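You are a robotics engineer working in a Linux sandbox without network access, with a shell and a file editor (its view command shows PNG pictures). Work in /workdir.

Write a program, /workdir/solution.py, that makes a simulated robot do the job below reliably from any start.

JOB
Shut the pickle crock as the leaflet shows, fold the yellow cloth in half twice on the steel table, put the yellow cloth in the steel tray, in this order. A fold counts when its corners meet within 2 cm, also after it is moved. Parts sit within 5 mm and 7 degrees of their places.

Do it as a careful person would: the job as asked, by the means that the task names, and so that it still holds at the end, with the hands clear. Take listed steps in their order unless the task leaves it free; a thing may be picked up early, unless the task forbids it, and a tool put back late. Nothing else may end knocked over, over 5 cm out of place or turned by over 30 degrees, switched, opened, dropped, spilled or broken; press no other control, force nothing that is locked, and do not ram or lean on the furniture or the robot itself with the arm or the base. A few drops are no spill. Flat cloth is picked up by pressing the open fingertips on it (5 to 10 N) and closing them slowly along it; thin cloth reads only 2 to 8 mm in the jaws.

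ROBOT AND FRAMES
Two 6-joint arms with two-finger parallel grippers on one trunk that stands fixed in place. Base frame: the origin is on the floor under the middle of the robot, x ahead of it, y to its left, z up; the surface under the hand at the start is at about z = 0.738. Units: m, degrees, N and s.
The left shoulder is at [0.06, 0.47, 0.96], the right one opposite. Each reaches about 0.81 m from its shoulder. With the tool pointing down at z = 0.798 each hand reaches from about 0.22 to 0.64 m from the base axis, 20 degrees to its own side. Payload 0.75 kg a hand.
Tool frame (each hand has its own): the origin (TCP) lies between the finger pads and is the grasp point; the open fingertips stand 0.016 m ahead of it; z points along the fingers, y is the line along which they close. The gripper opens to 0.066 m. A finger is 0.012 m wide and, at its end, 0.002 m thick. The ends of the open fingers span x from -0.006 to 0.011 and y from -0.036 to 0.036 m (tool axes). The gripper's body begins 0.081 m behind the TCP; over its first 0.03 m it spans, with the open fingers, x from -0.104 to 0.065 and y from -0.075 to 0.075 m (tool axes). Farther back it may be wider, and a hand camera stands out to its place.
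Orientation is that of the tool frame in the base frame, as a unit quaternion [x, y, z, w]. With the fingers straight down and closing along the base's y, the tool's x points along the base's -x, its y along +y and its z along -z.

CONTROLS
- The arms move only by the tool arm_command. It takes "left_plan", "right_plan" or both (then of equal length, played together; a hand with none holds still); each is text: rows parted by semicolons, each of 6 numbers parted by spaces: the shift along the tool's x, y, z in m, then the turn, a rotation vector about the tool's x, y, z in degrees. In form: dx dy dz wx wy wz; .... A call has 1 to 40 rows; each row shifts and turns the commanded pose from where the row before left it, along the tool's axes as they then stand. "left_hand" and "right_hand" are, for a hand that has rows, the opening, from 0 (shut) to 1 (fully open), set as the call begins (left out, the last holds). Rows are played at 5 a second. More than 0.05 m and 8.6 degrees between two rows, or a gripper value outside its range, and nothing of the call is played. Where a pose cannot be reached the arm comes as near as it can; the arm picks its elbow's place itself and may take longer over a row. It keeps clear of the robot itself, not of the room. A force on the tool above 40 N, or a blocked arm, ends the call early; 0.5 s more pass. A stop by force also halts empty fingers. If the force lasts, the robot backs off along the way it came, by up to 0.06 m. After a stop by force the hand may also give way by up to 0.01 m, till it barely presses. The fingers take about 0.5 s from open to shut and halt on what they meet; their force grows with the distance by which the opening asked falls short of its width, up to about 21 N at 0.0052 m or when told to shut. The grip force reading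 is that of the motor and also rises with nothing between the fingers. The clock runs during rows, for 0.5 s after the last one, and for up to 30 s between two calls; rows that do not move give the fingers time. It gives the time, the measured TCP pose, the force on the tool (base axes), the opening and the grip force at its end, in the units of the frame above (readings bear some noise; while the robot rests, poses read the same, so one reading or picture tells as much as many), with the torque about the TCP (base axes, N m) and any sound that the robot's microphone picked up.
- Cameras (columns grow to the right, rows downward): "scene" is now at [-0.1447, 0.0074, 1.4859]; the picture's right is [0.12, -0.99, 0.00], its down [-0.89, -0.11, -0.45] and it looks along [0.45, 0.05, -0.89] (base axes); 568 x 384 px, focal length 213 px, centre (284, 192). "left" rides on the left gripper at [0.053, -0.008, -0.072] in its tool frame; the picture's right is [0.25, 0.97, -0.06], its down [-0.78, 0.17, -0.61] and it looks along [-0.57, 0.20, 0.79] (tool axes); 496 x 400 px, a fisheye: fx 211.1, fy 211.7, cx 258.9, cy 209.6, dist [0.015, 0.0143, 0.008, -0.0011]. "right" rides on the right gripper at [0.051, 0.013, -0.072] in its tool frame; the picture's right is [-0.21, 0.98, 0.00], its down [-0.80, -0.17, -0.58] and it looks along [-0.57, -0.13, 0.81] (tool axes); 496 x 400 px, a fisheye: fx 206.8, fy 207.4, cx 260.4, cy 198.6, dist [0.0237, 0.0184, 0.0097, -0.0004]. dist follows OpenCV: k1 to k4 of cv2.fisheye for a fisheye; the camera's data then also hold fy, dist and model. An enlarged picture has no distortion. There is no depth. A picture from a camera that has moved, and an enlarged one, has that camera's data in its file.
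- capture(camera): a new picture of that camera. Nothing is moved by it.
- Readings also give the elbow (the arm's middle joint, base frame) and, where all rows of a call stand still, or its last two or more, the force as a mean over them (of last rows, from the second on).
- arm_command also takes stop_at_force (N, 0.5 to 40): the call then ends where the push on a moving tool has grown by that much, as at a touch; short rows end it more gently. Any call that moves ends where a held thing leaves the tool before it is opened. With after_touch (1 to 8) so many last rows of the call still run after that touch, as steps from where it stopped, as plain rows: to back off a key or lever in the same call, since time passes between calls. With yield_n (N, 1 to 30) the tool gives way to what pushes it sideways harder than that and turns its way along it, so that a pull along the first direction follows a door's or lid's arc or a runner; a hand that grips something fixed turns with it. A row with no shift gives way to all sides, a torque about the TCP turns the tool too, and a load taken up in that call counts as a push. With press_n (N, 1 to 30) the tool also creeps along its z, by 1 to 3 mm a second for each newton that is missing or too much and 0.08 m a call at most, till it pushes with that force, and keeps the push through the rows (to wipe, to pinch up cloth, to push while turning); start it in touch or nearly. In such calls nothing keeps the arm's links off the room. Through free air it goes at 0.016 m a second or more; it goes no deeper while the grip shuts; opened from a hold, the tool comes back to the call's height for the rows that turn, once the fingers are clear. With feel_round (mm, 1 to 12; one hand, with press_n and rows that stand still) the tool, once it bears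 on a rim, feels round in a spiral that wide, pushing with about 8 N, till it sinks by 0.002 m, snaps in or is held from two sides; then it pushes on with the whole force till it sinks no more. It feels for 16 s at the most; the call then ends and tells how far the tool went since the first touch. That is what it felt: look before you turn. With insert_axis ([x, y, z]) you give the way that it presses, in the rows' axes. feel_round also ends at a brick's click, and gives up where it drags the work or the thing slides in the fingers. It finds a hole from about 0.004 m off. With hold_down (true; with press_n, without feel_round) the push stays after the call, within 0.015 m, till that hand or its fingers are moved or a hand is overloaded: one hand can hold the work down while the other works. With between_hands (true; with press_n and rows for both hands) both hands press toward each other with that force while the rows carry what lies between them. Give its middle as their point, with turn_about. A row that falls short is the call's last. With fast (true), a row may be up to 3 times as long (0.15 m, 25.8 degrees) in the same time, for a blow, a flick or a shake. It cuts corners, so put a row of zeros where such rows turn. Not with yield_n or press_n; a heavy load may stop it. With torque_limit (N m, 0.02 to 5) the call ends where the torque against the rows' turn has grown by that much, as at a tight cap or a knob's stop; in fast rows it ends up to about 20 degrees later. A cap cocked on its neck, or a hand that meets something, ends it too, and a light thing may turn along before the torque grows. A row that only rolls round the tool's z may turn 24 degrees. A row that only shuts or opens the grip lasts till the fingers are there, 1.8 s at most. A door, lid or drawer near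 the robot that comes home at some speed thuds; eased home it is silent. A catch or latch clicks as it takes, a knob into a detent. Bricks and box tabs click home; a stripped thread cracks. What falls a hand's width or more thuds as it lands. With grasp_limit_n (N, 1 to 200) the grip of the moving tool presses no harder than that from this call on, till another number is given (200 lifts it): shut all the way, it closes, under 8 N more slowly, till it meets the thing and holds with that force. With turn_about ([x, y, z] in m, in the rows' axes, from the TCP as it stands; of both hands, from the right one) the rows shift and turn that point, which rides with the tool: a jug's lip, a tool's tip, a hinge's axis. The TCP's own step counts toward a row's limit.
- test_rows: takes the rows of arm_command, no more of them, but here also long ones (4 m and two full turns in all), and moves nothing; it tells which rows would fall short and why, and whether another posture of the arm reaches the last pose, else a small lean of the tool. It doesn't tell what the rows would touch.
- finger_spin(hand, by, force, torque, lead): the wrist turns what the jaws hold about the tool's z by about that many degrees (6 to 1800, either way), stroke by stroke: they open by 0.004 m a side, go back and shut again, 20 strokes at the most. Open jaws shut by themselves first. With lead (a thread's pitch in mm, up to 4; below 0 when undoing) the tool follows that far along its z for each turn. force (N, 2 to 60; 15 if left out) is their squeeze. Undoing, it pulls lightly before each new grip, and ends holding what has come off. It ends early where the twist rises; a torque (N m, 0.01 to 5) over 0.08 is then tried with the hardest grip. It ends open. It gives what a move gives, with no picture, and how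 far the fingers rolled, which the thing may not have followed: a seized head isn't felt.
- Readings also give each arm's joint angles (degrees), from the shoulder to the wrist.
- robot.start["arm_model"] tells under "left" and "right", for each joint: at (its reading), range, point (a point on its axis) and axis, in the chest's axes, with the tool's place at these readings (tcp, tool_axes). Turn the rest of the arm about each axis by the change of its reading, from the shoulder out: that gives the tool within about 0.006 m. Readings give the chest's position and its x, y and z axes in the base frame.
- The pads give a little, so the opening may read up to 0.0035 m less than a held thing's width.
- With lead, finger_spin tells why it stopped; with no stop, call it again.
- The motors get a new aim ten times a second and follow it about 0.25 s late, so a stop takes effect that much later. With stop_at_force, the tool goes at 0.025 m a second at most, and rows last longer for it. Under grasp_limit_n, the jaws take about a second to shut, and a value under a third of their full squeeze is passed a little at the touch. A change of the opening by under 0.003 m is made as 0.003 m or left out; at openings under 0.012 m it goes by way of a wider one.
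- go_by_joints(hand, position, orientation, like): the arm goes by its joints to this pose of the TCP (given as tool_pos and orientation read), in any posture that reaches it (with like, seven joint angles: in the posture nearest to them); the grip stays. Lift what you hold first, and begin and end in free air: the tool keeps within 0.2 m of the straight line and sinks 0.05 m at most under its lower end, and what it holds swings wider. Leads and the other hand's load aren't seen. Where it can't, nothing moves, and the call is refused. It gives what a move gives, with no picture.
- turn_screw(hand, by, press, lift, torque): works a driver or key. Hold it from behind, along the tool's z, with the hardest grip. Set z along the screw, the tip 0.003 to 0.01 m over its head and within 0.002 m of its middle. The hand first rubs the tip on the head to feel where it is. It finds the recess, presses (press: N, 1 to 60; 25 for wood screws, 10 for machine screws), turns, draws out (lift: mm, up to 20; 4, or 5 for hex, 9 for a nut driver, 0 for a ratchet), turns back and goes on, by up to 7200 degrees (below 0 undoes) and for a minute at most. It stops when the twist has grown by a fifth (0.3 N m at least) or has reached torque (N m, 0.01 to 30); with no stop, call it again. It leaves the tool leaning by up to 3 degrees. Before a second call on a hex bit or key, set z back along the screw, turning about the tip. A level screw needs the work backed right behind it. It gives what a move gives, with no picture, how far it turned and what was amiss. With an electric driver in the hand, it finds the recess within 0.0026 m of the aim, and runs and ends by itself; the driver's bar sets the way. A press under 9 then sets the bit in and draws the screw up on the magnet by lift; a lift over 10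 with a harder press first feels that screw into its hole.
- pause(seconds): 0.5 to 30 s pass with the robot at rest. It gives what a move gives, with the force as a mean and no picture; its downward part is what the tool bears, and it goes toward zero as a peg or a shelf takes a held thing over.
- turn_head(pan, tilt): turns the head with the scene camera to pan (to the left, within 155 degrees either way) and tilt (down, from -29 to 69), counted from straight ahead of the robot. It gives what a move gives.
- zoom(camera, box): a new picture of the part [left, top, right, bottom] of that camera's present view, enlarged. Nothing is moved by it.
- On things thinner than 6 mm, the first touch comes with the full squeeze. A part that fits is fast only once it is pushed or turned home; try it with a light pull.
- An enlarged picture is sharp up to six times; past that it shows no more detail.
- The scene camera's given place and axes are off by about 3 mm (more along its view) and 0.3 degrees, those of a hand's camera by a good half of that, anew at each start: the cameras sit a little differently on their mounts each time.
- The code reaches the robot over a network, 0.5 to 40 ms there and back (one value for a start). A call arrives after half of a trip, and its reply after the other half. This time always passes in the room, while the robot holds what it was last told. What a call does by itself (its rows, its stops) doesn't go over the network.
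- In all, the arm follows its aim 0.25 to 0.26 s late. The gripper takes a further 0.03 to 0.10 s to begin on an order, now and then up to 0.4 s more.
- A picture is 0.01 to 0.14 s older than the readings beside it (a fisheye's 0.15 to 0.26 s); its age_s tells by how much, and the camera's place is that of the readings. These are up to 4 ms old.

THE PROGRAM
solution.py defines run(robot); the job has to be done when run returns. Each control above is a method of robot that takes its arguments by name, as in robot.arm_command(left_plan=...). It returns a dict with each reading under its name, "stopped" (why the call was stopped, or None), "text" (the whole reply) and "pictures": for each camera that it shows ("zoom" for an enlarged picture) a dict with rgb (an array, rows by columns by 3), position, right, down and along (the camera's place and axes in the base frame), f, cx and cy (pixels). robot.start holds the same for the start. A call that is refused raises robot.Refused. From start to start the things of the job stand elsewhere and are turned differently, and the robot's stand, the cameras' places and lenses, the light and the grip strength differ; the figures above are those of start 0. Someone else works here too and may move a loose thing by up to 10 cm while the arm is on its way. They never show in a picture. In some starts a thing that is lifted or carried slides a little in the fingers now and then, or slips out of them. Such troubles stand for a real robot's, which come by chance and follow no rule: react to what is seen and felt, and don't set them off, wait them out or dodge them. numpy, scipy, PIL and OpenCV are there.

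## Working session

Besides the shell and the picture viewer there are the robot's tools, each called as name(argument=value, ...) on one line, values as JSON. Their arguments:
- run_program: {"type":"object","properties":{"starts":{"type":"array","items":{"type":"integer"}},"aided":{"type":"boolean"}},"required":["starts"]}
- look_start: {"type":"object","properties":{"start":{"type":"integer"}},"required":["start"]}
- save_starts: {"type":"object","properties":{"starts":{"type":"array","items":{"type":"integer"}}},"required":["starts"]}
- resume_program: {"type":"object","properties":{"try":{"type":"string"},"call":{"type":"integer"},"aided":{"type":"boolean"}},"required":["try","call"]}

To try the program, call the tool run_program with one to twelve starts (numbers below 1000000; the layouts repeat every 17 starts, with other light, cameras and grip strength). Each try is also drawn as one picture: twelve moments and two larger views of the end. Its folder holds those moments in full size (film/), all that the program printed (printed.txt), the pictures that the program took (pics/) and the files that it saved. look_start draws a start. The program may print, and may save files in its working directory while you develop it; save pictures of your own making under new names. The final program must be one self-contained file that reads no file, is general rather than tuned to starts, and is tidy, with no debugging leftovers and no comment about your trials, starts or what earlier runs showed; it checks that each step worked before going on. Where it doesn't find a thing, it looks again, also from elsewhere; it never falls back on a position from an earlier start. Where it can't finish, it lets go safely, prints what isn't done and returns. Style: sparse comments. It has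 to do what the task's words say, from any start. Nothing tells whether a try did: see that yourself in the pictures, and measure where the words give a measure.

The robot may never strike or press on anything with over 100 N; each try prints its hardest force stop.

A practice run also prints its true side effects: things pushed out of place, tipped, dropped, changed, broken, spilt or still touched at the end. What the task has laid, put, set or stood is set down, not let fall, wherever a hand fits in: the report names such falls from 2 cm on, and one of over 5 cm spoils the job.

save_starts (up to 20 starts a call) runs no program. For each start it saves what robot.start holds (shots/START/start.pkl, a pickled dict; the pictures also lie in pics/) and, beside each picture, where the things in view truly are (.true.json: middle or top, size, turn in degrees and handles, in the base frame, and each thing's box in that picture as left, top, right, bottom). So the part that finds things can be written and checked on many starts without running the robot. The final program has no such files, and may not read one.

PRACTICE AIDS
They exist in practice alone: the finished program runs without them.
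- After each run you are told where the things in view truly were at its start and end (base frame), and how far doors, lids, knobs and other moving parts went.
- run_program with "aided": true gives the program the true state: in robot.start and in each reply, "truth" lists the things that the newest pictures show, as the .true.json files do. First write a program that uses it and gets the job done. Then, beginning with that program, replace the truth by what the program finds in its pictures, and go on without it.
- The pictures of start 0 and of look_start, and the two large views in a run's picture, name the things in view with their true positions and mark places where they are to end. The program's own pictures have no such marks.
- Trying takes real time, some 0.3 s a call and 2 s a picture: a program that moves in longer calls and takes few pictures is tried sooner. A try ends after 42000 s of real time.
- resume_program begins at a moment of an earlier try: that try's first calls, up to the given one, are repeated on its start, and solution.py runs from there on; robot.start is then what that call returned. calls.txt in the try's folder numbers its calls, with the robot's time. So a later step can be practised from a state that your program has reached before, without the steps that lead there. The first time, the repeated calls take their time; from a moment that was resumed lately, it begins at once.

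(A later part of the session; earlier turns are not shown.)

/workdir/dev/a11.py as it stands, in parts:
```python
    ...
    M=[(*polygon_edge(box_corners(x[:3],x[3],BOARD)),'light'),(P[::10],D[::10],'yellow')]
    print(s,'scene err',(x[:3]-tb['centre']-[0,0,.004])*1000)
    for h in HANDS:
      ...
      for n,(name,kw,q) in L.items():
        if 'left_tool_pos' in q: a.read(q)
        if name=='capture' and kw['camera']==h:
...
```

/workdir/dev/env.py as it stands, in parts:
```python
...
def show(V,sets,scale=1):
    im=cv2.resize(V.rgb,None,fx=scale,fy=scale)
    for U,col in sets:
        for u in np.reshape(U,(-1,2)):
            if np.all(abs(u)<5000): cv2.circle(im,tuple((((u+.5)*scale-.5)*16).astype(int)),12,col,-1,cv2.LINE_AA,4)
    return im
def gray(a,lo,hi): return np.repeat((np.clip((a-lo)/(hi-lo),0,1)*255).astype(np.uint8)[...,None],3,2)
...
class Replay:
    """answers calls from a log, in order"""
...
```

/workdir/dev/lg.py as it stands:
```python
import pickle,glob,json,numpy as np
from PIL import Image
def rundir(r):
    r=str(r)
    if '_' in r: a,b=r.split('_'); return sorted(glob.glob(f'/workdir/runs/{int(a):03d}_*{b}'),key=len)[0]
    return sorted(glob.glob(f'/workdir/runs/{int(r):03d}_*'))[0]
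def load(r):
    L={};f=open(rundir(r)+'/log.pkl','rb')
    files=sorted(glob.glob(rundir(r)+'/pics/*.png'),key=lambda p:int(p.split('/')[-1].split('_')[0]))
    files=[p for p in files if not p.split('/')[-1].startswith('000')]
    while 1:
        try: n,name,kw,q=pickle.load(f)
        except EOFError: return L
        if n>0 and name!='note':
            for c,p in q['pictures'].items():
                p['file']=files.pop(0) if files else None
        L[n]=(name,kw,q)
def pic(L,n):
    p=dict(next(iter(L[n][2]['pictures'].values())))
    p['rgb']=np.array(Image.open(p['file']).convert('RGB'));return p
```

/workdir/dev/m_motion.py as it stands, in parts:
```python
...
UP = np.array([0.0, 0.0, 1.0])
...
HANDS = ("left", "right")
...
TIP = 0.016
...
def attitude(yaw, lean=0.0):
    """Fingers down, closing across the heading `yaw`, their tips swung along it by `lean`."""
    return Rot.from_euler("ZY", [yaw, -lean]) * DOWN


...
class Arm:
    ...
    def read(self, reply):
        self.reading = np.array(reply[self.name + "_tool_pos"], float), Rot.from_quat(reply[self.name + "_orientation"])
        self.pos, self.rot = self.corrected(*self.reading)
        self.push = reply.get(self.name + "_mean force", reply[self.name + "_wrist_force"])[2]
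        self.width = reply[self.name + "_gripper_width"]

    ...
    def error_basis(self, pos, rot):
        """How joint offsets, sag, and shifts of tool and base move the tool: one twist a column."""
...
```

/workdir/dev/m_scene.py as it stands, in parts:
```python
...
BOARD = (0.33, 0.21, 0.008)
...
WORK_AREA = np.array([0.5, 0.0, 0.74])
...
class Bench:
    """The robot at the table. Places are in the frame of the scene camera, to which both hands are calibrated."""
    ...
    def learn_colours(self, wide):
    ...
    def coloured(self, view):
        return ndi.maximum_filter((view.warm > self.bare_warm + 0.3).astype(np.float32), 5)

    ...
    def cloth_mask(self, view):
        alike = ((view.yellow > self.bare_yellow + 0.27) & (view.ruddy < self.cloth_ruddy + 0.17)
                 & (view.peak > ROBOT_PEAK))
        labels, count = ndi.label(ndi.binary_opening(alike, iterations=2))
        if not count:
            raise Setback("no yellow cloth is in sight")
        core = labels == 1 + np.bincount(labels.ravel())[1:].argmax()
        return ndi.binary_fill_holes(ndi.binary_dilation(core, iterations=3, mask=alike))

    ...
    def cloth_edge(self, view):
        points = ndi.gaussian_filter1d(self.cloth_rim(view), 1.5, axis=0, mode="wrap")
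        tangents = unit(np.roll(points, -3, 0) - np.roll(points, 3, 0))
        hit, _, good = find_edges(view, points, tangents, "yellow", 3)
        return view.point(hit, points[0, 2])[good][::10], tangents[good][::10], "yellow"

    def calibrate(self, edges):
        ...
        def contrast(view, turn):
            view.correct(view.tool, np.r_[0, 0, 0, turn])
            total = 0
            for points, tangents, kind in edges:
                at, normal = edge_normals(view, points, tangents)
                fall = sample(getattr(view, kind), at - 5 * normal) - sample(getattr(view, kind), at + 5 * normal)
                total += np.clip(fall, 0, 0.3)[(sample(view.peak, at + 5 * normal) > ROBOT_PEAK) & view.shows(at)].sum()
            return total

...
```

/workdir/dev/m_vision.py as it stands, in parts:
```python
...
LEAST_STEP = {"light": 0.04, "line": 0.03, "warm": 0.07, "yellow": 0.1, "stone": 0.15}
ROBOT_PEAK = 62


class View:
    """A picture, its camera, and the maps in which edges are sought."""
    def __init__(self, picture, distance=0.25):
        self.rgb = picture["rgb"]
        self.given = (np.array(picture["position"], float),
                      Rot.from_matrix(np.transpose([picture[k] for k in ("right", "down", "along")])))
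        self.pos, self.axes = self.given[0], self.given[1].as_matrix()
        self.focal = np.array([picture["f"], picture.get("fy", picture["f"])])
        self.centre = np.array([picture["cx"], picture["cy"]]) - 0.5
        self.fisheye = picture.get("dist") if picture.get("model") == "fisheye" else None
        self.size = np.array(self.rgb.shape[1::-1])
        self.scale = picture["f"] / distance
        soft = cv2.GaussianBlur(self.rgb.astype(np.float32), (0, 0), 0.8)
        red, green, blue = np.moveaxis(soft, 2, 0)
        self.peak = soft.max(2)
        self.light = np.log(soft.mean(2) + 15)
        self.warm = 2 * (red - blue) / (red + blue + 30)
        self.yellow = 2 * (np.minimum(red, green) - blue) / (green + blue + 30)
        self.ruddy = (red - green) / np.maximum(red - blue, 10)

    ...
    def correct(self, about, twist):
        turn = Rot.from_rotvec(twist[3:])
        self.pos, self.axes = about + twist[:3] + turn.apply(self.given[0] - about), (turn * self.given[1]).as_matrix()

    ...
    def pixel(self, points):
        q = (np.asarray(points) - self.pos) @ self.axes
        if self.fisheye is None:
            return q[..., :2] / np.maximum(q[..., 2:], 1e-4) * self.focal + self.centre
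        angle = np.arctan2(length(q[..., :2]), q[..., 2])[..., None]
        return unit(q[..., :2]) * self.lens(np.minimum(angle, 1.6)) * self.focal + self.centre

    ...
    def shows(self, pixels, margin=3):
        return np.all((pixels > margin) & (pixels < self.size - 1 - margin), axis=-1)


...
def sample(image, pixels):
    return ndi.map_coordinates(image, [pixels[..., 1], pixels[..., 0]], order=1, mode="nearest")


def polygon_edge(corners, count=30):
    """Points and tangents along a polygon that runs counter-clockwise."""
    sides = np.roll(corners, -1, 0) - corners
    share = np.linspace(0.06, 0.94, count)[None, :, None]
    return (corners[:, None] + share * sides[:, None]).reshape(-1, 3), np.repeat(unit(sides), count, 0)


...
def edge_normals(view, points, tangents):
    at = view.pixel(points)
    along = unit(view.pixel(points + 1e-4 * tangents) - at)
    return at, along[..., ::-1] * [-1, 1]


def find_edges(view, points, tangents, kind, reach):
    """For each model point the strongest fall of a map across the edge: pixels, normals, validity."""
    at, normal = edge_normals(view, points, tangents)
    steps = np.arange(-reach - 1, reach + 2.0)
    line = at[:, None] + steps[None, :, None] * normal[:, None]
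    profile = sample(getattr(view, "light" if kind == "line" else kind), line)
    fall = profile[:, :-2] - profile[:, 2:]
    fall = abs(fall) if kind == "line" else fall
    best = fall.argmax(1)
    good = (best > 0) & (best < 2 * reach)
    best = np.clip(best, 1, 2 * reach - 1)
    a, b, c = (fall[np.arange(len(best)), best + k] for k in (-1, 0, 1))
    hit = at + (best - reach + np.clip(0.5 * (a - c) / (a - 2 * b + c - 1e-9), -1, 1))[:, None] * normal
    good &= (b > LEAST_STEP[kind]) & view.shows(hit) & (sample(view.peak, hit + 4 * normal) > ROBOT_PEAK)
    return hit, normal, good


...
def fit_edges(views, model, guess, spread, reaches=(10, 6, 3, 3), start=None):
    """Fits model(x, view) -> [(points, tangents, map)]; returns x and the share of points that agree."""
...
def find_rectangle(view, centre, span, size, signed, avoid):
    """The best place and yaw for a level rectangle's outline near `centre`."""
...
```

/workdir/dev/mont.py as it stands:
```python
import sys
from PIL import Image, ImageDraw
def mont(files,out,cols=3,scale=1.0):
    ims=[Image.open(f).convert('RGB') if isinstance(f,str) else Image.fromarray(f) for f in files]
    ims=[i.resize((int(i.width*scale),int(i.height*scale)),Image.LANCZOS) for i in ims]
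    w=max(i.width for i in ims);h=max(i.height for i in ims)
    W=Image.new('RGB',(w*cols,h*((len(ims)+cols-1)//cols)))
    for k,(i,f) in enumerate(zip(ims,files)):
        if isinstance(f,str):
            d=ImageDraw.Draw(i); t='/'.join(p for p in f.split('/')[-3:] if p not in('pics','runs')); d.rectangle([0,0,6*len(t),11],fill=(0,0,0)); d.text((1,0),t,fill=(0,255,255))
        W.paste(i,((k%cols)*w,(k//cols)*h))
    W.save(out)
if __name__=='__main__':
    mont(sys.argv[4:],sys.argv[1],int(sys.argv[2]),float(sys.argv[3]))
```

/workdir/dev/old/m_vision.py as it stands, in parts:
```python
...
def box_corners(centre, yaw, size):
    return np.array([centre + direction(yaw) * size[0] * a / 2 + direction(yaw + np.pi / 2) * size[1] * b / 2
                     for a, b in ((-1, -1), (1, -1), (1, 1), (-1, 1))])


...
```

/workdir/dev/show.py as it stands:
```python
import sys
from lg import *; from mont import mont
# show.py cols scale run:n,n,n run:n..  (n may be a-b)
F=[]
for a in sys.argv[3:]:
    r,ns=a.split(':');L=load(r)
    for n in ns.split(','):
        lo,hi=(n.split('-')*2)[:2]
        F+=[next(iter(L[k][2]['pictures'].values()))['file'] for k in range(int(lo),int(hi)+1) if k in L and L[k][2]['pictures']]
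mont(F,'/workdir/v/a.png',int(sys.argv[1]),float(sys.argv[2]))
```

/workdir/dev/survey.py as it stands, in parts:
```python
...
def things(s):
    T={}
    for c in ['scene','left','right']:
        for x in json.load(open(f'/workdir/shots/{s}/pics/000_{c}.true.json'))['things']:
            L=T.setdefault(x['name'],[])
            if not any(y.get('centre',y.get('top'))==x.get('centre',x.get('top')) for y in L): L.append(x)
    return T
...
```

run_program(starts=[0,17,34,51,68], aided=true)

```text
start 0: the program ran to its end; ended at 59 s after 50 calls; force stops 0; side effects: none; picture: runs/015_start0/film.png
truly, at the start (base frame, m): wooden disc middle [0.398, 0.345, 0.767], turned -89.0 degrees; stone ring middle [0.528, 0.217, 0.755], turned -78.0 degrees; stone ring middle [0.599, 0.233, 0.752], turned -84.0 degrees; crock lid middle [0.32, 0.242, 0.767], turned -89.0 degrees; yellow cloth middle [0.428, -0.04, 0.739], its own corners [[0.29, 0.163, 0.739], [0.27, -0.233, 0.743], [0.568, -0.244, 0.739], [0.584, 0.153, 0.739]], 100% lying open; steel table top [0.585, -0.041, 0.738], turned -89.0 degrees; cloth tray top [0.464, -0.397, 0.742], turned -103.0 degrees; crock work board middle [0.423, 0.291, 0.742], turned -89.0 degrees; pickle crock middle [0.525, 0.335, 0.796], turned -89.0 degrees
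truly, at the end (base frame, m): wooden disc middle [0.398, 0.345, 0.767], turned -89.0 degrees; stone ring middle [0.528, 0.217, 0.755], turned -78.0 degrees; stone ring middle [0.599, 0.233, 0.752], turned -84.0 degrees; crock lid middle [0.32, 0.242, 0.767], turned -89.0 degrees; yellow cloth middle [0.37, 0.006, 0.746], its own corners [[0.283, 0.182, 0.739], [0.308, -0.213, 0.744], [0.552, -0.077, 0.739], [0.307, 0.186, 0.766]], 58% lying open; steel table top [0.585, -0.041, 0.738], turned -89.0 degrees; cloth tray top [0.464, -0.397, 0.742], turned -103.0 degrees; steel tray middle [0.464, -0.397, 0.749], turned -103.0 degrees; pickle crock middle [0.525, 0.335, 0.796], turned -89.0 degrees; crock work board middle [0.423, 0.291, 0.742], turned -89.0 degrees

start 17: the program ran to its end; ended at 58 s after 49 calls; force stops 0; side effects: none; picture: runs/015_start17/film.png
truly, at the start (base frame, m): wooden disc middle [0.398, 0.345, 0.767], turned -89.0 degrees; stone ring middle [0.528, 0.217, 0.755], turned -78.0 degrees; stone ring middle [0.599, 0.233, 0.752], turned -84.0 degrees; crock lid middle [0.32, 0.242, 0.767], turned -89.0 degrees; yellow cloth middle [0.428, -0.04, 0.739], its own corners [[0.29, 0.163, 0.739], [0.27, -0.233, 0.743], [0.568, -0.244, 0.739], [0.584, 0.153, 0.739]], 100% lying open; steel table top [0.585, -0.041, 0.738], turned -89.0 degrees; cloth tray top [0.464, -0.397, 0.742], turned -103.0 degrees; crock work board middle [0.423, 0.291, 0.742], turned -89.0 degrees; pickle crock middle [0.525, 0.335, 0.796], turned -89.0 degrees; steel tray middle [0.464, -0.397, 0.749], turned -103.0 degrees
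truly, at the end (base frame, m): wooden disc middle [0.398, 0.345, 0.767], turned -89.0 degrees; stone ring middle [0.528, 0.217, 0.755], turned -78.0 degrees; stone ring middle [0.599, 0.233, 0.752], turned -84.0 degrees; crock lid middle [0.32, 0.242, 0.767], turned -89.0 degrees; yellow cloth middle [0.32, -0.036, 0.742], its own corners [[0.303, 0.162, 0.739], [0.265, -0.231, 0.739], [0.295, -0.222, 0.743], [0.333, 0.153, 0.751]], 44% lying open; steel table top [0.585, -0.041, 0.738], turned -89.0 degrees; cloth tray top [0.464, -0.397, 0.742], turned -103.0 degrees; steel tray middle [0.464, -0.397, 0.749], turned -103.0 degrees; pickle crock middle [0.525, 0.335, 0.796], turned -89.0 degrees; crock work board middle [0.423, 0.291, 0.742], turned -89.0 degrees

start 34: the program crashed; ended at 57 s after 66 calls; force stops 0; side effects: none; picture: runs/015_start34/film.png
truly, at the start (base frame, m): wooden disc middle [0.398, 0.345, 0.767], turned -89.0 degrees; stone ring middle [0.528, 0.217, 0.755], turned -78.0 degrees; stone ring middle [0.599, 0.233, 0.752], turned -84.0 degrees; crock lid middle [0.32, 0.242, 0.767], turned -89.0 degrees; yellow cloth middle [0.428, -0.04, 0.739], its own corners [[0.29, 0.163, 0.739], [0.27, -0.233, 0.743], [0.568, -0.244, 0.739], [0.584, 0.153, 0.739]], 100% lying open; steel table top [0.585, -0.041, 0.738], turned -89.0 degrees; cloth tray top [0.464, -0.397, 0.742], turned -103.0 degrees; pickle crock middle [0.525, 0.335, 0.796], turned -89.0 degrees; crock work board middle [0.423, 0.291, 0.742], turned -89.0 degrees; steel tray middle [0.464, -0.397, 0.749], turned -103.0 degrees
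truly, at the end (base frame, m): wooden disc middle [0.398, 0.345, 0.767], turned -89.0 degrees; stone ring middle [0.528, 0.217, 0.755], turned -78.0 degrees; stone ring middle [0.599, 0.233, 0.752], turned -84.0 degrees; crock lid middle [0.32, 0.242, 0.767], turned -89.0 degrees; yellow cloth middle [0.428, -0.04, 0.739], its own corners [[0.29, 0.163, 0.739], [0.27, -0.233, 0.743], [0.568, -0.244, 0.739], [0.584, 0.153, 0.739]], 100% lying open; steel table top [0.585, -0.041, 0.738], turned -89.0 degrees; cloth tray top [0.464, -0.397, 0.742], turned -103.0 degrees; crock work board middle [0.423, 0.291, 0.742], turned -89.0 degrees; pickle crock middle [0.525, 0.335, 0.796], turned -89.0 degrees; steel tray middle [0.464, -0.397, 0.749], turned -103.0 degrees
Traceback (most recent call last):
  File "solution.py", line 573, in run
    x=X(robot);b=x.b;x.B.park();x.snap('begin')
  File "solution.py", line 548, in __init__
    s.sid=_sid(robot);s.var=s.sid//17;s.r=_Rec(robot);s.B=Bench(s.r);s.b=s.B.body;s.B.survey();s.z=s.B.table
                                                                                  ~~~~~~~~~~^^
  File "solution.py", line 429, in survey
    raise trouble
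  File "solution.py", line 424, in survey
    self.calibrate([(*polygon_edge(box_corners(self.board, self.board_yaw, BOARD)), "light"),
    ~~~~~~~~~~~~~~^^^^^^^^^^^^^^^^^^^^^^^^^^^^^^^^^^^^^^^^^^^^^^^^^^^^^^^^^^^^^^^^^^^^^^^^^^^
  File "solution.py", line 516, in calibrate
    raise Setback("the cameras do not agree on the table")
<run_path>.Setback: the cameras do not agree on the table

start 51: the program ran to its end; ended at 61 s after 50 calls; force stops 0; side effects: none; picture: runs/015_start51/film.png
truly, at the start (base frame, m): wooden disc middle [0.398, 0.345, 0.767], turned -89.0 degrees; stone ring middle [0.528, 0.217, 0.755], turned -78.0 degrees; stone ring middle [0.599, 0.233, 0.752], turned -84.0 degrees; crock lid middle [0.32, 0.242, 0.767], turned -89.0 degrees; yellow cloth middle [0.428, -0.04, 0.739], its own corners [[0.29, 0.163, 0.739], [0.27, -0.233, 0.743], [0.568, -0.244, 0.739], [0.584, 0.153, 0.739]], 100% lying open; steel table top [0.585, -0.041, 0.738], turned -89.0 degrees; cloth tray top [0.464, -0.397, 0.742], turned -103.0 degrees; crock work board middle [0.423, 0.291, 0.742], turned -89.0 degrees; pickle crock middle [0.525, 0.335, 0.796], turned -89.0 degrees
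truly, at the end (base frame, m): wooden disc middle [0.398, 0.345, 0.767], turned -89.0 degrees; stone ring middle [0.528, 0.217, 0.755], turned -78.0 degrees; stone ring middle [0.599, 0.233, 0.752], turned -84.0 degrees; crock lid middle [0.32, 0.242, 0.767], turned -89.0 degrees; yellow cloth middle [0.378, -0.08, 0.743], its own corners [[0.333, 0.146, 0.739], [0.262, -0.245, 0.741], [0.287, -0.246, 0.75], [0.578, -0.017, 0.739]], 63% lying open; steel table top [0.585, -0.041, 0.738], turned -89.0 degrees; cloth tray top [0.464, -0.397, 0.742], turned -103.0 degrees; steel tray middle [0.464, -0.397, 0.749], turned -103.0 degrees; pickle crock middle [0.525, 0.335, 0.796], turned -89.0 degrees; crock work board middle [0.423, 0.291, 0.742], turned -89.0 degrees

start 68: the program ran to its end; ended at 61 s after 50 calls; force stops 0; side effects: none; picture: runs/015_start68/film.png
truly, at the start (base frame, m): wooden disc middle [0.398, 0.345, 0.767], turned -89.0 degrees; stone ring middle [0.528, 0.217, 0.755], turned -78.0 degrees; stone ring middle [0.599, 0.233, 0.752], turned -84.0 degrees; crock lid middle [0.32, 0.242, 0.767], turned -89.0 degrees; yellow cloth middle [0.428, -0.04, 0.739], its own corners [[0.29, 0.163, 0.739], [0.27, -0.233, 0.743], [0.568, -0.244, 0.739], [0.584, 0.153, 0.739]], 100% lying open; steel table top [0.585, -0.041, 0.738], turned -89.0 degrees; cloth tray top [0.464, -0.397, 0.742], turned -103.0 degrees; crock work board middle [0.423, 0.291, 0.742], turned -89.0 degrees; pickle crock middle [0.525, 0.335, 0.796], turned -89.0 degrees; steel tray middle [0.464, -0.397, 0.749], turned -103.0 degrees
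truly, at the end (base frame, m): wooden disc middle [0.398, 0.345, 0.767], turned -89.0 degrees; stone ring middle [0.528, 0.217, 0.755], turned -78.0 degrees; stone ring middle [0.599, 0.233, 0.752], turned -84.0 degrees; crock lid middle [0.32, 0.242, 0.767], turned -89.0 degrees; yellow cloth middle [0.369, -0.081, 0.742], its own corners [[0.335, 0.146, 0.739], [0.267, -0.245, 0.739], [0.314, -0.224, 0.745], [0.562, -0.039, 0.739]], 59% lying open; steel table top [0.585, -0.041, 0.738], turned -89.0 degrees; cloth tray top [0.464, -0.397, 0.742], turned -103.0 degrees; steel tray middle [0.464, -0.397, 0.749], turned -103.0 degrees; pickle crock middle [0.525, 0.335, 0.796], turned -89.0 degrees; crock work board middle [0.423, 0.291, 0.742], turned -89.0 degrees
```

```bash
cd /workdir; for d in runs/015_*; do echo $d; cat $d/dbg.txt; done
```

```text
runs/015_start0
22 calib left 0.43 [-0.5  1.  -1.6  1.9  1.2 -0.1  0.1 -3.1  0.2 -1.1 -0.5] [ 2.6  1.6  0.8 -2.  -0.6  0.9]
22 calib right 0.34 [ 0.6  0.9 -0.7 -1.2 -1.4 -0.1  0.4 -2.6 -0.2 -1.  -0.5] [-2.2  1.2 -2.6 -2.7 -5.1  3.3]
22 off [-1.4 -1.1  1.7]
24 begin [[288, 161, 1], [268, -234, 5], [566, -245, 1], [582, 151, 1]] [65.9, 65.9]
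26 settled l [-0.4  0.3 14.9] F 1.88 w 40.0 r [-1.6 -0.2 15.1] F 1.66 w 40.0
34 pressed 8 [1.88, 1.66] l [ 3.8 -2.1 -0.2] F 9.07 w 40.2 r [1.5 2.1 6.6] F 9.29 w 40.2
35 shut l [ 3.3 -1.3 -0.2] F 9.76 w 2.7 r [2.3 4.4 6.7] F 6.6 w 0.8
38 shut [[302, 180, 1], [278, -214, 6], [571, -224, 1], [586, 133, 4]] [2.7, 0.8]
40 lifted [[282, 180, 1], [306, -214, 6], [596, -151, 6], [456, 135, 112]] [2.7, 0.8]
41 placed l [ 7.  -2.5 24.8] F 1.63 w 2.7 r [ 3.3  3.9 25.3] F 1.61 w 0.8
43 placed [[281, 180, 1], [306, -214, 6], [551, -79, 1], [317, 157, 22]] [2.7, 0.8]
44 placed l [ 5.9 -2.2 12.3] F 2.6 w 2.7 r [ 2.1  2.4 12.7] F 2.3 w 0.8
48 rel [[281, 180, 1], [306, -214, 6], [550, -78, 1], [305, 184, 28]] [29.7, 29.7]
50 end [[281, 180, 1], [306, -214, 6], [550, -78, 1], [305, 184, 28]] [29.7, 29.7]
runs/015_start17
22 calib left 0.36 [-0.7  0.8 -1.   1.7  0.8 -0.4 -0.1 -3.3  0.8 -0.3 -0.8] [ 3.9  0.8 -1.5  0.4 -4.8  3.8]
22 calib right 0.34 [ 0.7  1.3 -1.4 -2.1 -1.2 -0.   1.1 -2.2 -1.1 -3.   0.2] [-2.2  3.1 -4.5 -6.5 -4.9 10.5]
22 off [-0.4 -6.2  3.5]
24 begin [[289, 156, 1], [269, -239, 5], [567, -250, 1], [583, 146, 1]] [65.9, 65.9]
26 settled l [-0.   0.3 16.5] F 1.78 w 50.0 r [-1.  -0.2 16.5] F 2.16 w 50.0
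33 pressed 7 [1.78, 2.16] l [ 3.7 -2.  -1.1] F 8.53 w 50.0 r [ 0.5  2.2 12.8] F 9.42 w 50.2
34 shut l [ 4.1 -2.5 -1.3] F 7.82 w 3.2 r [ 0.7  6.6 12.9] F 8.61 w 2.1
37 shut [[312, 157, 1], [280, -239, 6], [570, -221, 1], [574, 127, 7]] [3.2, 2.1]
39 lifted [[302, 156, 1], [265, -237, 6], [436, -224, 108], [442, 130, 118]] [2.5, 2.1]
40 placed l [ 6.1 -2.5 25.8] F 1.64 w 2.5 r [ 5.3  5.4 26.3] F 1.68 w 2.1
42 placed [[303, 156, 1], [265, -237, 6], [296, -205, 12], [321, 138, 27]] [2.5, 2.1]
43 placed l [ 5.6 -1.6 13.2] F 1.5 w 2.5 r [ 4.4  4.8 15.4] F 3.8 w 2.1
47 rel [[302, 155, 1], [264, -237, 1], [294, -228, 5], [332, 146, 13]] [30.4, 30.200000000000003]
49 end [[302, 155, 1], [264, -237, 1], [294, -228, 5], [332, 146, 13]] [30.4, 30.200000000000003]
runs/015_start34
22 calib left 0.37 [-1.2  1.3 -1.5  2.   0.9 -0.2  0.1 -3.3  0.9 -1.2 -0.2] [1.6 0.2 2.8 0.6 5.1 5.7]
22 calib right 0.11 [-1.4  0.6 -0.3 -0.3 -2.4  1.3  1.7 -3.7 -2.3 -1.8 -0.3] [-6.4  7.3  0.5 29.3  1.2  5.6]
44 calib left 0.37 [-1.4  1.7 -2.   1.9  0.9 -0.2  0.2 -3.5  0.7 -1.   0.3] [ 1.3  0.5  5.4 -0.4  8.4  8.2]
44 calib right 0.1 [-2.6  1.7 -1.3  2.  -4.8 -0.5 -2.4 -3.6 -1.   0.4 -1.3] [ 10.1  -5.4  10.7   7.3 -18.  -18.2]
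66 calib left 0.38 [-1.1  1.4 -2.   2.2  1.3 -0.  -0.1 -3.3  0.3 -1.7 -0.1] [2.1 0.2 1.2 0.8 3.7 3.2]
66 calib right 0.11 [-1.8  1.  -1.1 -0.2 -1.4  1.1  1.2 -4.  -1.1 -0.7 -0.4] [-7.7 11.4  1.6 31.1 -1.4  6.7]
runs/015_start51
22 calib left 0.38 [-0.6  1.2 -1.7  1.9  0.9 -0.3  0.  -3.3  0.2 -1.5 -0.2] [-0.3 -0.9  5.5  2.7  6.4 -7.3]
22 calib right 0.31 [ 0.6  0.9 -0.5 -1.  -1.5 -0.1  0.2 -2.3 -0.2 -0.3  0.2] [ 0.1 -1.5  1.   3.1 -2.  -6.4]
22 off [  4.3   3.9 -10.2]
24 begin [[294, 166, 1], [274, -229, 5], [572, -240, 1], [588, 156, 1]] [66.10000000000001, 66.10000000000001]
28 settled l [-0.5 -1.5 16.6] F 1.46 w 30.1 r [ 0.1  0.1 14. ] F 1.65 w 30.1
34 pressed 6 [1.46, 1.65] l [ 2.2 -2.6 -0.8] F 8.41 w 30.1 r [4.8 2.9 4.5] F 8.34 w 30.1
35 shut l [ 3.3 -1.  -0.7] F 9.52 w 0.0 r [5.  3.5 4.5] F 8.59 w 3.5
38 shut [[299, 155, 1], [291, -242, 5], [573, -214, 12], [590, 144, 2]] [0.0, 3.5]
40 lifted [[327, 152, 1], [272, -242, 5], [440, -218, 125], [610, 65, 1]] [0.0, 2.8]
41 placed l [ 4.1 -2.9 24.3] F 2.11 w 0.0 r [ 8.2  2.2 24.4] F 1.81 w 2.8
43 placed [[337, 149, 1], [267, -242, 3], [301, -217, 29], [582, -12, 1]] [0.0, 2.8]
44 placed l [ 3.7 -2.3 13. ] F 2.2 w 0.0 r [ 7.3  1.9 13.3] F 2.8 w 2.8
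48 rel [[337, 149, 1], [266, -241, 3], [291, -242, 12], [582, -13, 1]] [30.099999999999998, 29.7]
50 end [[337, 149, 1], [266, -241, 3], [291, -242, 12], [582, -13, 1]] [30.099999999999998, 29.7]
runs/015_start68
22 calib left 0.4 [-0.6  1.2 -1.8  2.   1.2 -0.1 -0.  -3.1  0.3 -1.6 -0.5] [ 2.2  1.4  1.6 -1.3 -4.4 -6.9]
22 calib right 0.3 [ 0.5  0.7 -0.7 -1.1 -1.  -0.4  0.3 -2.6 -0.7 -0.4 -0. ] [ -0.9   0.7  -2.   -2.2 -10.7  -9.5]
22 off [ 0.5 -6.3 -9.6]
24 begin [[290, 156, 1], [270, -239, 5], [568, -250, 1], [584, 146, 1]] [66.0, 66.0]
27 settled l [-0.4 -0.6 14.5] F 1.53 w 40.0 r [-1.5 -0.6 15.6] F 2.08 w 40.0
34 pressed 7 [1.53, 2.08] l [ 3.7 -3.1  1.1] F 8.48 w 40.0 r [4.1 3.4 8.4] F 9.57 w 40.0
35 shut l [ 4.9 -1.2  0.9] F 8.64 w 0.8 r [4.3 3.3 8.3] F 9.48 w 3.2
38 shut [[302, 148, 1], [282, -248, 4], [573, -226, 1], [588, 123, 3]] [0.8, 3.2]
40 lifted [[328, 145, 1], [272, -248, 5], [444, -213, 84], [597, 22, 1]] [0.4, 2.8]
41 placed l [ 6.7 -2.2 26.9] F 1.65 w 0.4 r [ 5.8  5.8 25.8] F 1.52 w 2.8
43 placed [[339, 143, 1], [265, -245, 3], [315, -217, 13], [562, -44, 1]] [0.4, 2.8]
44 placed l [ 5.9  0.3 12.5] F 3.0 w 0.4 r [ 4.5  4.3 13.1] F 1.3 w 2.8
48 rel [[335, 139, 1], [267, -251, 1], [314, -230, 7], [562, -45, 1]] [29.6, 29.6]
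50 end [[335, 139, 1], [267, -251, 1], [314, -230, 7], [562, -45, 1]] [29.6, 29.6]
```

```bash
cd /workdir/dev; python show.py 4 0.7 15_0:36-38,40 15_51:36-38,40 15_17:35,39,41,49; ls ../runs/015_start0/film
```

```text
00_0s.png
01_6s.png
02_6s.png
03_12s.png
04_18s.png
05_26s.png
06_32s.png
07_38s.png
08_45s.png
09_51s.png
10_59s.png
11_59s.png
```

View /workdir/v/a.png

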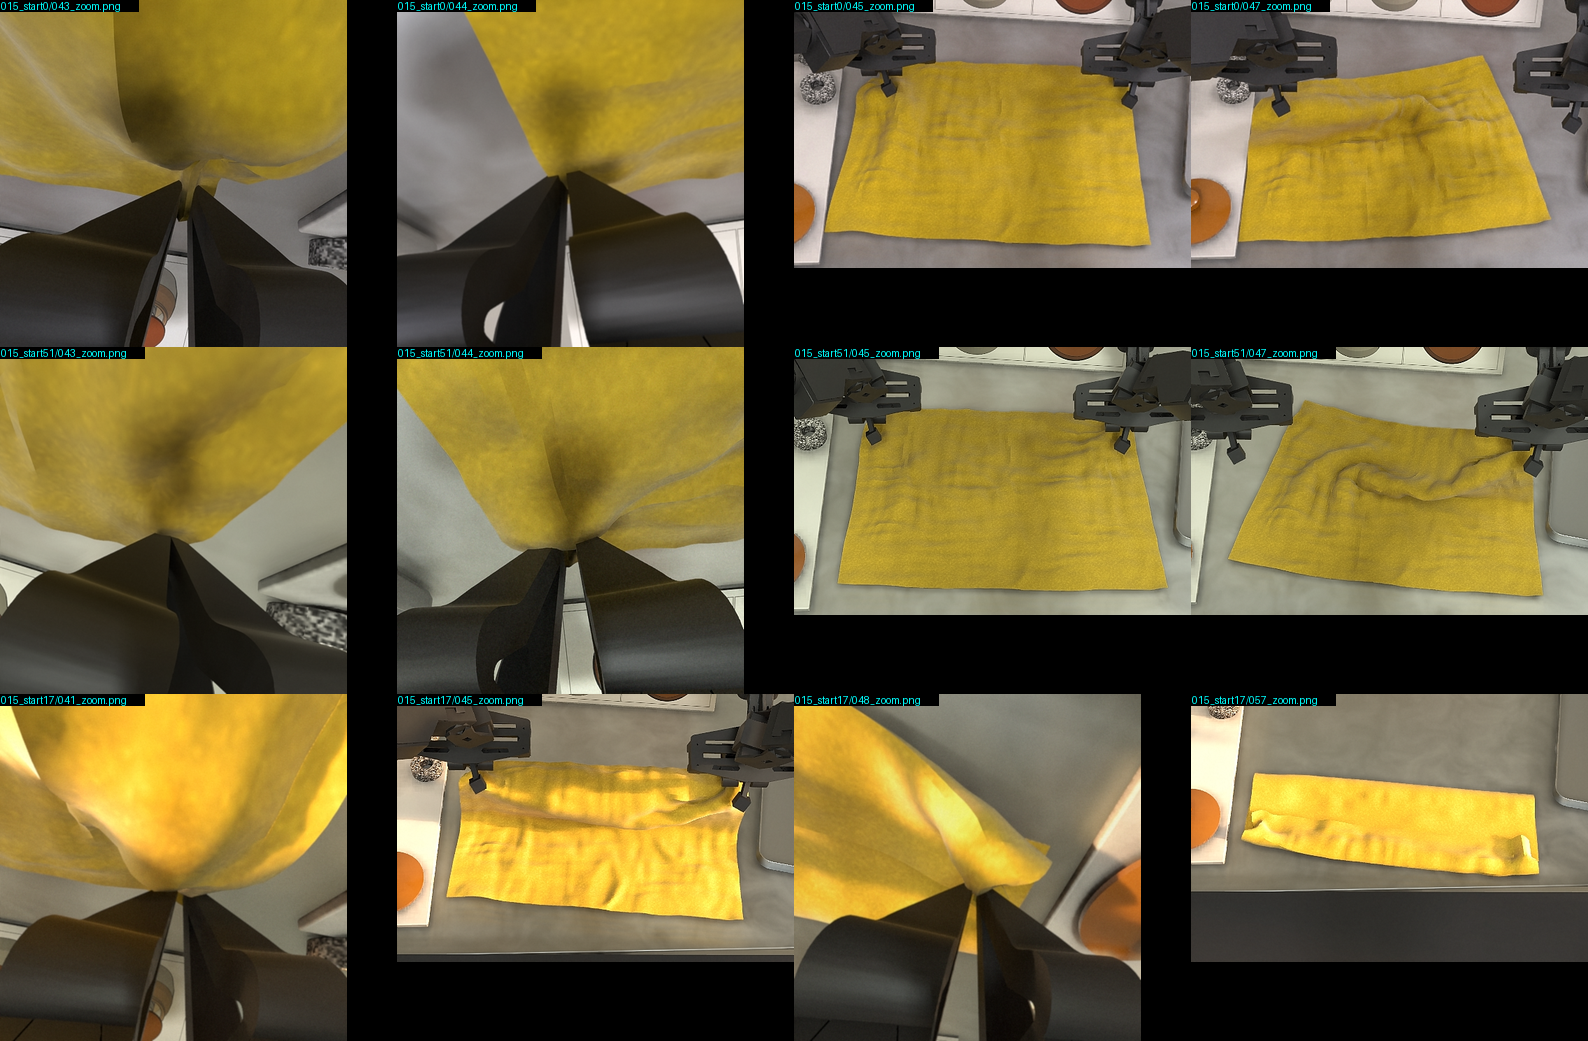

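```bash
cd /workdir/dev; grep '^r [5]' ../runs/014_start0/dbg.txt | cut -c1-30; cat > a14.py <<'E'
from env import *
for s,n in ((0,35),(17,34),(51,35),(68,35)):
    L=load(f'15_{s}');q=L[n][2];z=things(s)['steel table'][0]['top'][2]
    print(s,[(np.array(q[h+'_tool_pos'])+Rot.from_quat(q[h+'_orientation']).apply(UP)*TIP-z*UP)*1000 for h in HANDS],[q[h+'_ft_torque'] for h in HANDS])
E
python a14.py; python show.py 5 0.6 15_34:9-22; python mont.py ../v/b.png 2 1 ../runs/015_start17/film/05* ../runs/015_start17/film/06*
```

```text
r 5 [ 5.   5.3 -8.2] [ 0.25  1
r 5 [ 3.6  6.2 -8.6] [-0.05  1
r 5 [ 4.   6.3 -9.1] [-0.06  0
0 [array([576. , 126.1,   5.7]), array([ 558.1, -220.4,    5.5])] [[0.05, -0.02, -0.04], [-0.1, 0.03, -0.04]]
17 [array([580.7, 121. ,   5.5]), array([ 561.9, -219.7,    4.9])] [[0.06, -0.01, 0.05], [-0.02, 0.06, -0.03]]
51 [array([572.9, 133.7,   5.7]), array([ 561.1, -221.6,    5.3])] [[0.12, 0.11, -0.02], [-0.08, 0.0, 0.01]]
68 [array([579.2, 100.7,   5.2]), array([ 560.9, -195.1,    5.4])] [[0.1, 0.09, 0.01], [-0.05, -0.03, 0.0]]
```

View /workdir/v/a.png

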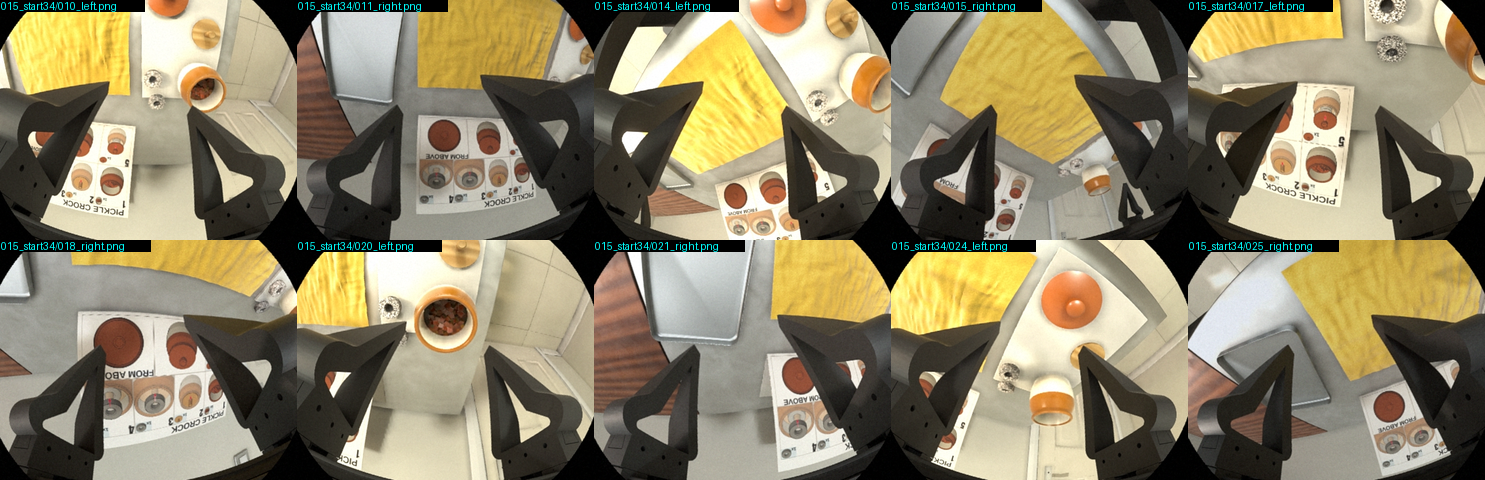

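```bash
cd /workdir/dev; python - <<'E'
s=open('m_vision.py').read()
s=s.replace("ROBOT_PEAK = 62\n","")
s=s.replace("        self.peak = soft.max(2)\n","        self.dark = (soft.max(2) < 0.27 * np.percentile(soft.max(2), 90)).astype(np.float32)\n")
s=s.replace("(sample(view.peak, hit + 4 * normal) > ROBOT_PEAK)","(sample(view.dark, hit + 4 * normal) < 0.5)")
open('m_vision.py','w').write(s)
s=open('m_scene.py').read()
s=s.replace("(view.peak > ROBOT_PEAK)","(view.dark < 0.5)").replace("(sample(view.peak, at + 5 * normal) > ROBOT_PEAK)","(sample(view.dark, at + 5 * normal) < 0.5)")
open('m_scene.py','w').write(s)
E
cat > a15.py <<'E'
from env import *
import sys
def prior(a,sig,sag,tool):
    sp=np.r_[.025,.015,.02,.04,.035,.003,.003,.05,[sag]*3,[tool]*3]
    p=np.array([.42,.22*a.side,.88]);B=a.error_basis(p,attitude(-.3*a.side))[:3,:14]
    return np.linalg.cholesky(np.linalg.inv(np.diag(sp**-2.)+B.T@B/sig**2))
for r in sys.argv[1:]:
    L=load(r);s=int(r.split('_')[1]);T=things(s);R=Replay(r);B=Bench(R);o=r.startswith('15')
    W,Bv,Cv=(View(pic(L,n+o)) for n in (4,5,6));B.learn_colours(W);tb=T['crock work board'][0]
    c,yaw=find_rectangle(W, WORK_AREA + BOARD[2] * UP, (0.45, 0.7), BOARD, True, B.coloured(W))
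    x,q=fit_edges([Bv],lambda x,v:[(*polygon_edge(box_corners(x[:3],x[3],BOARD)),'light')],[*c,yaw],[.02,.02,.01,.1]);B.table=x[2]-.008
    edges=[(*polygon_edge(box_corners(x[:3],x[3],BOARD)),'light'),B.cloth_edge(Cv)];err=x[:3]-tb['centre']-[0,0,.004]
    views=[]
    for n,(name,kw,q) in L.items():
        for k,a in enumerate(B.body.arms):
            if 'left_tool_pos' in q: a.read(q)
            if name=='capture' and kw['camera']==a.name and n<(23 if o else 31):
                V=View(pic(L,n));V.tool,V.basis,V.k=a.reading[0],a.error_basis(*a.reading),k;views.append(V)
    def contrast(view, turn):
        view.correct(view.tool, np.r_[0, 0, 0, turn]);total = 0
        for points, tangents, kind in edges:
            at, normal = edge_normals(view, points, tangents)
            fall = sample(getattr(view, kind), at - 5 * normal) - sample(getattr(view, kind), at + 5 * normal)
            total += np.clip(fall, 0, 0.3)[(sample(view.dark, at + 5 * normal) <.5) & view.shows(at)].sum()
        return total
    turns=[max(product(np.radians(np.arange(-8, 9, 2)), repeat=3), key=lambda w: contrast(v, w)) for v in views[:2]]
    print(r,'scene err',err*1000)
    for cfg in ((.002,.003,.0017),(.002,.012,.0017),(.005,.012,.0017)):
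        M=[prior(a,*cfg) for a in B.body.arms]
        def errs(x,k): return np.r_[M[k]@x[14*k:14*k+14],x[28:]*.007]
        def model(x,v): v.correct(v.tool,v.basis@errs(x,v.k));return edges
        y=np.r_[*[np.linalg.pinv(views[k].basis[:,:14]@M[k])@np.r_[0,0,0,turns[k]] for k in (0,1)],0,0,0]
        for count, reaches in ((4, (12, 6)), (99, (10,5, 3))): y,sh=fit_edges(views[:count],model,np.zeros(31),np.ones(31),reaches,start=y)
        out=[]
        for k,a in enumerate(B.body.arms):
            e=errs(y,k);e[-3:]=0
            out+=[a.error_basis(np.array([X,Y*a.side,.76]),attitude(0,l))[:3]@e*1000 for X,Y,l in((.32,.2,0),(.57,.17,.5))]+[np.degrees(e[8:11])]
        print('   %.3f'%sh,y[28:]*7-err*1000,*out)
E
(OMP_NUM_THREADS=1 python a15.py 15_0 15_17 15_34 15_51 15_68 > o1.txt & OMP_NUM_THREADS=1 python a15.py 10_1 10_9 10_12 10_22 > o2.txt; wait); cat o1.txt o2.txt
```

```text
15_0 scene err [-1.4 -1.1  1.7]
   0.385 [ 0.  -0.7 -0.1] [-0.1  1.1 -2.7] [ 0.7  0.1 -2.7] [-0.2 -0.1 -0.1] [ 3.6  3.  -0. ] [2.2 6.7 3.1] [-0.2 -0.1 -0.1]
   0.385 [-0.4 -0.9 -0.8] [-0.3  1.5 -2.4] [ 0.7  0.1 -2. ] [-0.3 -0.4 -0.3] [ 2.7  2.3 -0.2] [2.1 6.7 3.3] [-0.4 -0.9 -0.3]
   0.383 [-0.8 -1.6 -0.1] [-0.2  2.2 -3. ] [ 1.1  1.  -2.7] [-0.3 -0.5 -0.3] [ 3.3  3.1 -0.7] [2.3 7.4 2.5] [-0.4 -0.9 -0.3]
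15_17 scene err [-0.4 -6.2  3.5]
   0.324 [0.2 0.8 1.5] [-2.9 -0.6 -2.3] [-3.  -2.9 -3.9] [ 0.   0.  -0.1] [-0.3  6.3  0.3] [-1.7 12.9  3.3] [-0.1 -0.  -0.1]
   0.326 [-0.   0.9  1.4] [-2.9 -0.2 -2.3] [-3.4 -2.8 -4.9] [ 0.3  0.  -0.4] [-0.1  6.3  0.7] [-1.8 12.9  3.6] [-0.3 -0.1 -0.3]
   0.335 [-0.2 -0.4  2.2] [-3.3  1.1 -3. ] [-3.3 -1.5 -5.6] [ 0.3 -0.1 -0.4] [-0.1  7.8  0.2] [-1.9 14.4  2.9] [-0.3 -0.3 -0.1]
15_34 scene err [ 0.5  1.2 -0.1]
   0.223 [0.8 2.9 2.4] [-2.3 -3.2 -3.3] [-2.9 -7.3 -4.2] [-0.  -0.  -0.2] [ 6.3  1.7 -0.7] [4.9 6.1 3.5] [-0.  -0.  -0.1]
   0.225 [0.6 2.7 1.4] [-3.3 -1.8 -3.3] [-3.7 -6.7 -5.5] [ 0.5 -0.7 -0.6] [ 2.3  0.4 -0.1] [ 2.8 11.4  9.5] [-1.7 -0.9 -1.1]
   0.232 [1.1 4.2 3.1] [-3.3 -3.5 -4.7] [-3.8 -8.2 -7.2] [ 0.5 -0.4 -0.4] [17.5 -3.6 -9.7] [16.5 -9.  -7.1] [-1.  -1.2  0.2]
15_51 scene err [  4.3   3.9 -10.2]
   0.342 [-0.6 -2.  -1.1] [ 3.   0.4 -3.2] [ 4.3 -0.7 -1. ] [-0.2 -0.1 -0.2] [ 2.1  0.3 -0.2] [0.4 3.4 1.2] [-0.1 -0.1 -0. ]
   0.342 [-0.9 -1.9 -2.2] [ 1.7  1.1 -3. ] [ 3.3 -1.6 -0.7] [-0.3 -0.8 -0.7] [ 1.5 -0.5 -0.1] [0.5 3.3 1.8] [-0.  -0.7 -0.1]
   0.343 [-1.5 -2.2 -0.9] [ 2.2  1.6 -4.1] [ 4.  -0.6 -2. ] [-0.3 -0.8 -0.6] [ 2.2  0.  -1. ] [1.  3.5 0.7] [-0.1 -0.6 -0.1]
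15_68 scene err [ 0.5 -6.3 -9.6]
   0.365 [-1.3 -1.1  0.7] [ 0.3  1.8 -1.4] [ 0.9  0.5 -0.7] [-0.2 -0.2 -0.2] [ 2.5  2.6 -0.1] [1.2 5.2 1.8] [-0.2 -0.  -0. ]
   0.364 [-1.6 -1.1 -0.1] [-1.1  2.9 -1.9] [ 0.5  0.5 -1.4] [-0.1 -1.1 -0.5] [2.8 3.  0.8] [1.7 5.5 4. ] [-0.6 -0.   0.1]
   0.363 [-1.9 -1.9 -0. ] [-0.8  3.6 -1.9] [ 0.8  1.6 -1.5] [-0.1 -1.1 -0.5] [3.2 3.7 0.6] [1.9 6.2 3.8] [-0.6 -0.1  0.1]
10_1 scene err [ 1.1 -9.1  2.9]
   0.351 [-1.  -4.3  1. ] [ 1.7  1.9 -5.1] [ 2.5 -2.4 -2.5] [-0.3 -0.2 -0.1] [ 4.3 -3.3 -2. ] [ 3.5 -3.  -1.1] [-0.2 -0.3 -0.3]
   0.357 [-1.3 -3.3  0.2] [ 1.3  1.1 -4.8] [ 2.  -3.9 -1.8] [-0.8 -0.6 -0.4] [ 2.5 -4.1 -0.8] [ 1.7 -2.1 -0.3] [-0.4 -1.1 -1.3]
   0.355 [-2.4 -3.3  3.4] [ 2.2  1.3 -7.6] [ 3.1 -3.  -5.1] [-0.7 -0.6 -0.2] [ 3.6 -4.5 -3.7] [ 3.  -3.7 -3.7] [-0.5 -1.  -1. ]
10_9 scene err [ 0.4 -5.8 -2.5]
   0.326 [ 0.8 -1.7  0.6] [-0.4  3.5  2.3] [1.5 9.3 1.2] [-0.1 -0.1 -0.1] [ 3.  -0.6 -0.7] [5.2 2.1 4.4] [-0.2 -0.1 -0.1]
   0.333 [ 0.4 -2.3  0.4] [-0.4  4.3  2.3] [ 1.7 10.4  1. ] [-0.1 -0.4 -0.2] [ 2.3 -0.6 -1. ] [4.5 2.8 3.9] [-0.4 -0.8 -0.5]
   0.334 [-0.2 -3.4 -0.1] [0.1 5.8 2.7] [ 1.9 12.4  0.6] [ 0.1 -0.5 -0.3] [ 2.6  0.1 -0.9] [4.7 3.7 4.1] [-0.5 -1.  -0.5]
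10_12 scene err [-2.8  2.  -4.8]
   0.317 [ 0.9 -2.5 -0.2] [1.1 3.2 4.2] [ 2.6 10.8  4.1] [-0.3 -0.1  0.2] [ 8.3 -4.8 -2.3] [ 8.5 -9.5 -1.9] [-0.1 -0.  -0.1]
   0.330 [-0.2 -1.2  2.2] [2.1 1.7 2.1] [3.7 9.8 2.6] [-0.8 -0.1  0.6] [ 6.2 -2.4 -7.2] [  7.7  -7.  -13.1] [ 1.2 -1.6 -2.2]
   0.330 [-0.9 -1.1  3.7] [2.7 1.6 1. ] [4.1 9.9 1.3] [-0.9 -0.   0.6] [ 6.9 -2.8 -8.8] [  8.4  -8.1 -14.9] [ 1.1 -1.6 -1.9]
10_22 scene err [   6.4 -689.4   -6. ]
   0.190 [ -2.3 688.8  -2.6] [2.5 0.2 1.8] [ 4.1 15.3 -3.1] [ 0. -0.  0.] [ 5.4  1.4 -2. ] [8.5 0.7 3.1] [-0.5 -0.1 -0.3]
   0.190 [ -2.9 688.2  -2.2] [2.1 1.3 0.8] [ 3.7 16.9 -6.1] [ 0.6 -0.5  0.2] [ 5.5  2.5 -1.7] [7.6 2.2 3.2] [-1.2 -0.3 -0.8]
   0.190 [ -3.7 688.3  -1.7] [ 3.4 -2.5  0.9] [ 4.7 12.5 -4.6] [ 0.3 -0.4  0. ] [ 6.1  2.3 -2.2] [8.  2.  2.5] [-1.2 -0.3 -0.9]
```

```bash
cd /workdir/dev; cat > a16.py <<'E'
from env import *
ims=[]
for r in ('15_34','15_17','10_22'):
    L=load(r);B=Bench(Replay(r));o=r.startswith('15')
    W,Bv,Cv=(View(pic(L,n+o)) for n in (4,5,6));B.learn_colours(W);print(B.bare_warm,B.bare_yellow,B.cloth_ruddy)
    if o: ims+=[show(Cv,[(Cv.pixel(B.cloth_edge(Cv)[0]),(255,0,255))]),gray(Cv.yellow-B.bare_yellow,0,1),gray(Cv.ruddy,0,1)]
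    else: ims+=[gray(W.light,4.5,5.6),gray(B.coloured(W),0,1),gray(W.warm-B.bare_warm,0,1)]
mont(ims,'../v/a.png',3,.8)
E
python a16.py
```

```text
0.07009179 0.019964641 0.2641781Traceback (most recent call last):
  File "/workdir/dev/a16.py", line 6, in <module>
    if o: ims+=[show(Cv,[(Cv.pixel(B.cloth_edge(Cv)[0]),(255,0,255))]),gray(Cv.yellow-B.bare_yellow,0,1),gray(Cv.ruddy,0,1)]
                                   ~~~~~~~~~~~~^^^^
  File "/workdir/dev/m_scene.py", line 89, in cloth_edge
    points = ndi.gaussian_filter1d(self.cloth_rim(view), 1.5, axis=0, mode="wrap")
                                   ~~~~~~~~~~~~~~^^^^^^
  File "/workdir/dev/m_scene.py", line 86, in cloth_rim
    return view.point(max(contours, key=len)[:, 0], self.table + height)
                                                    ^^^^^^^^^^
AttributeError: 'Bench' object has no attribute 'table'
```

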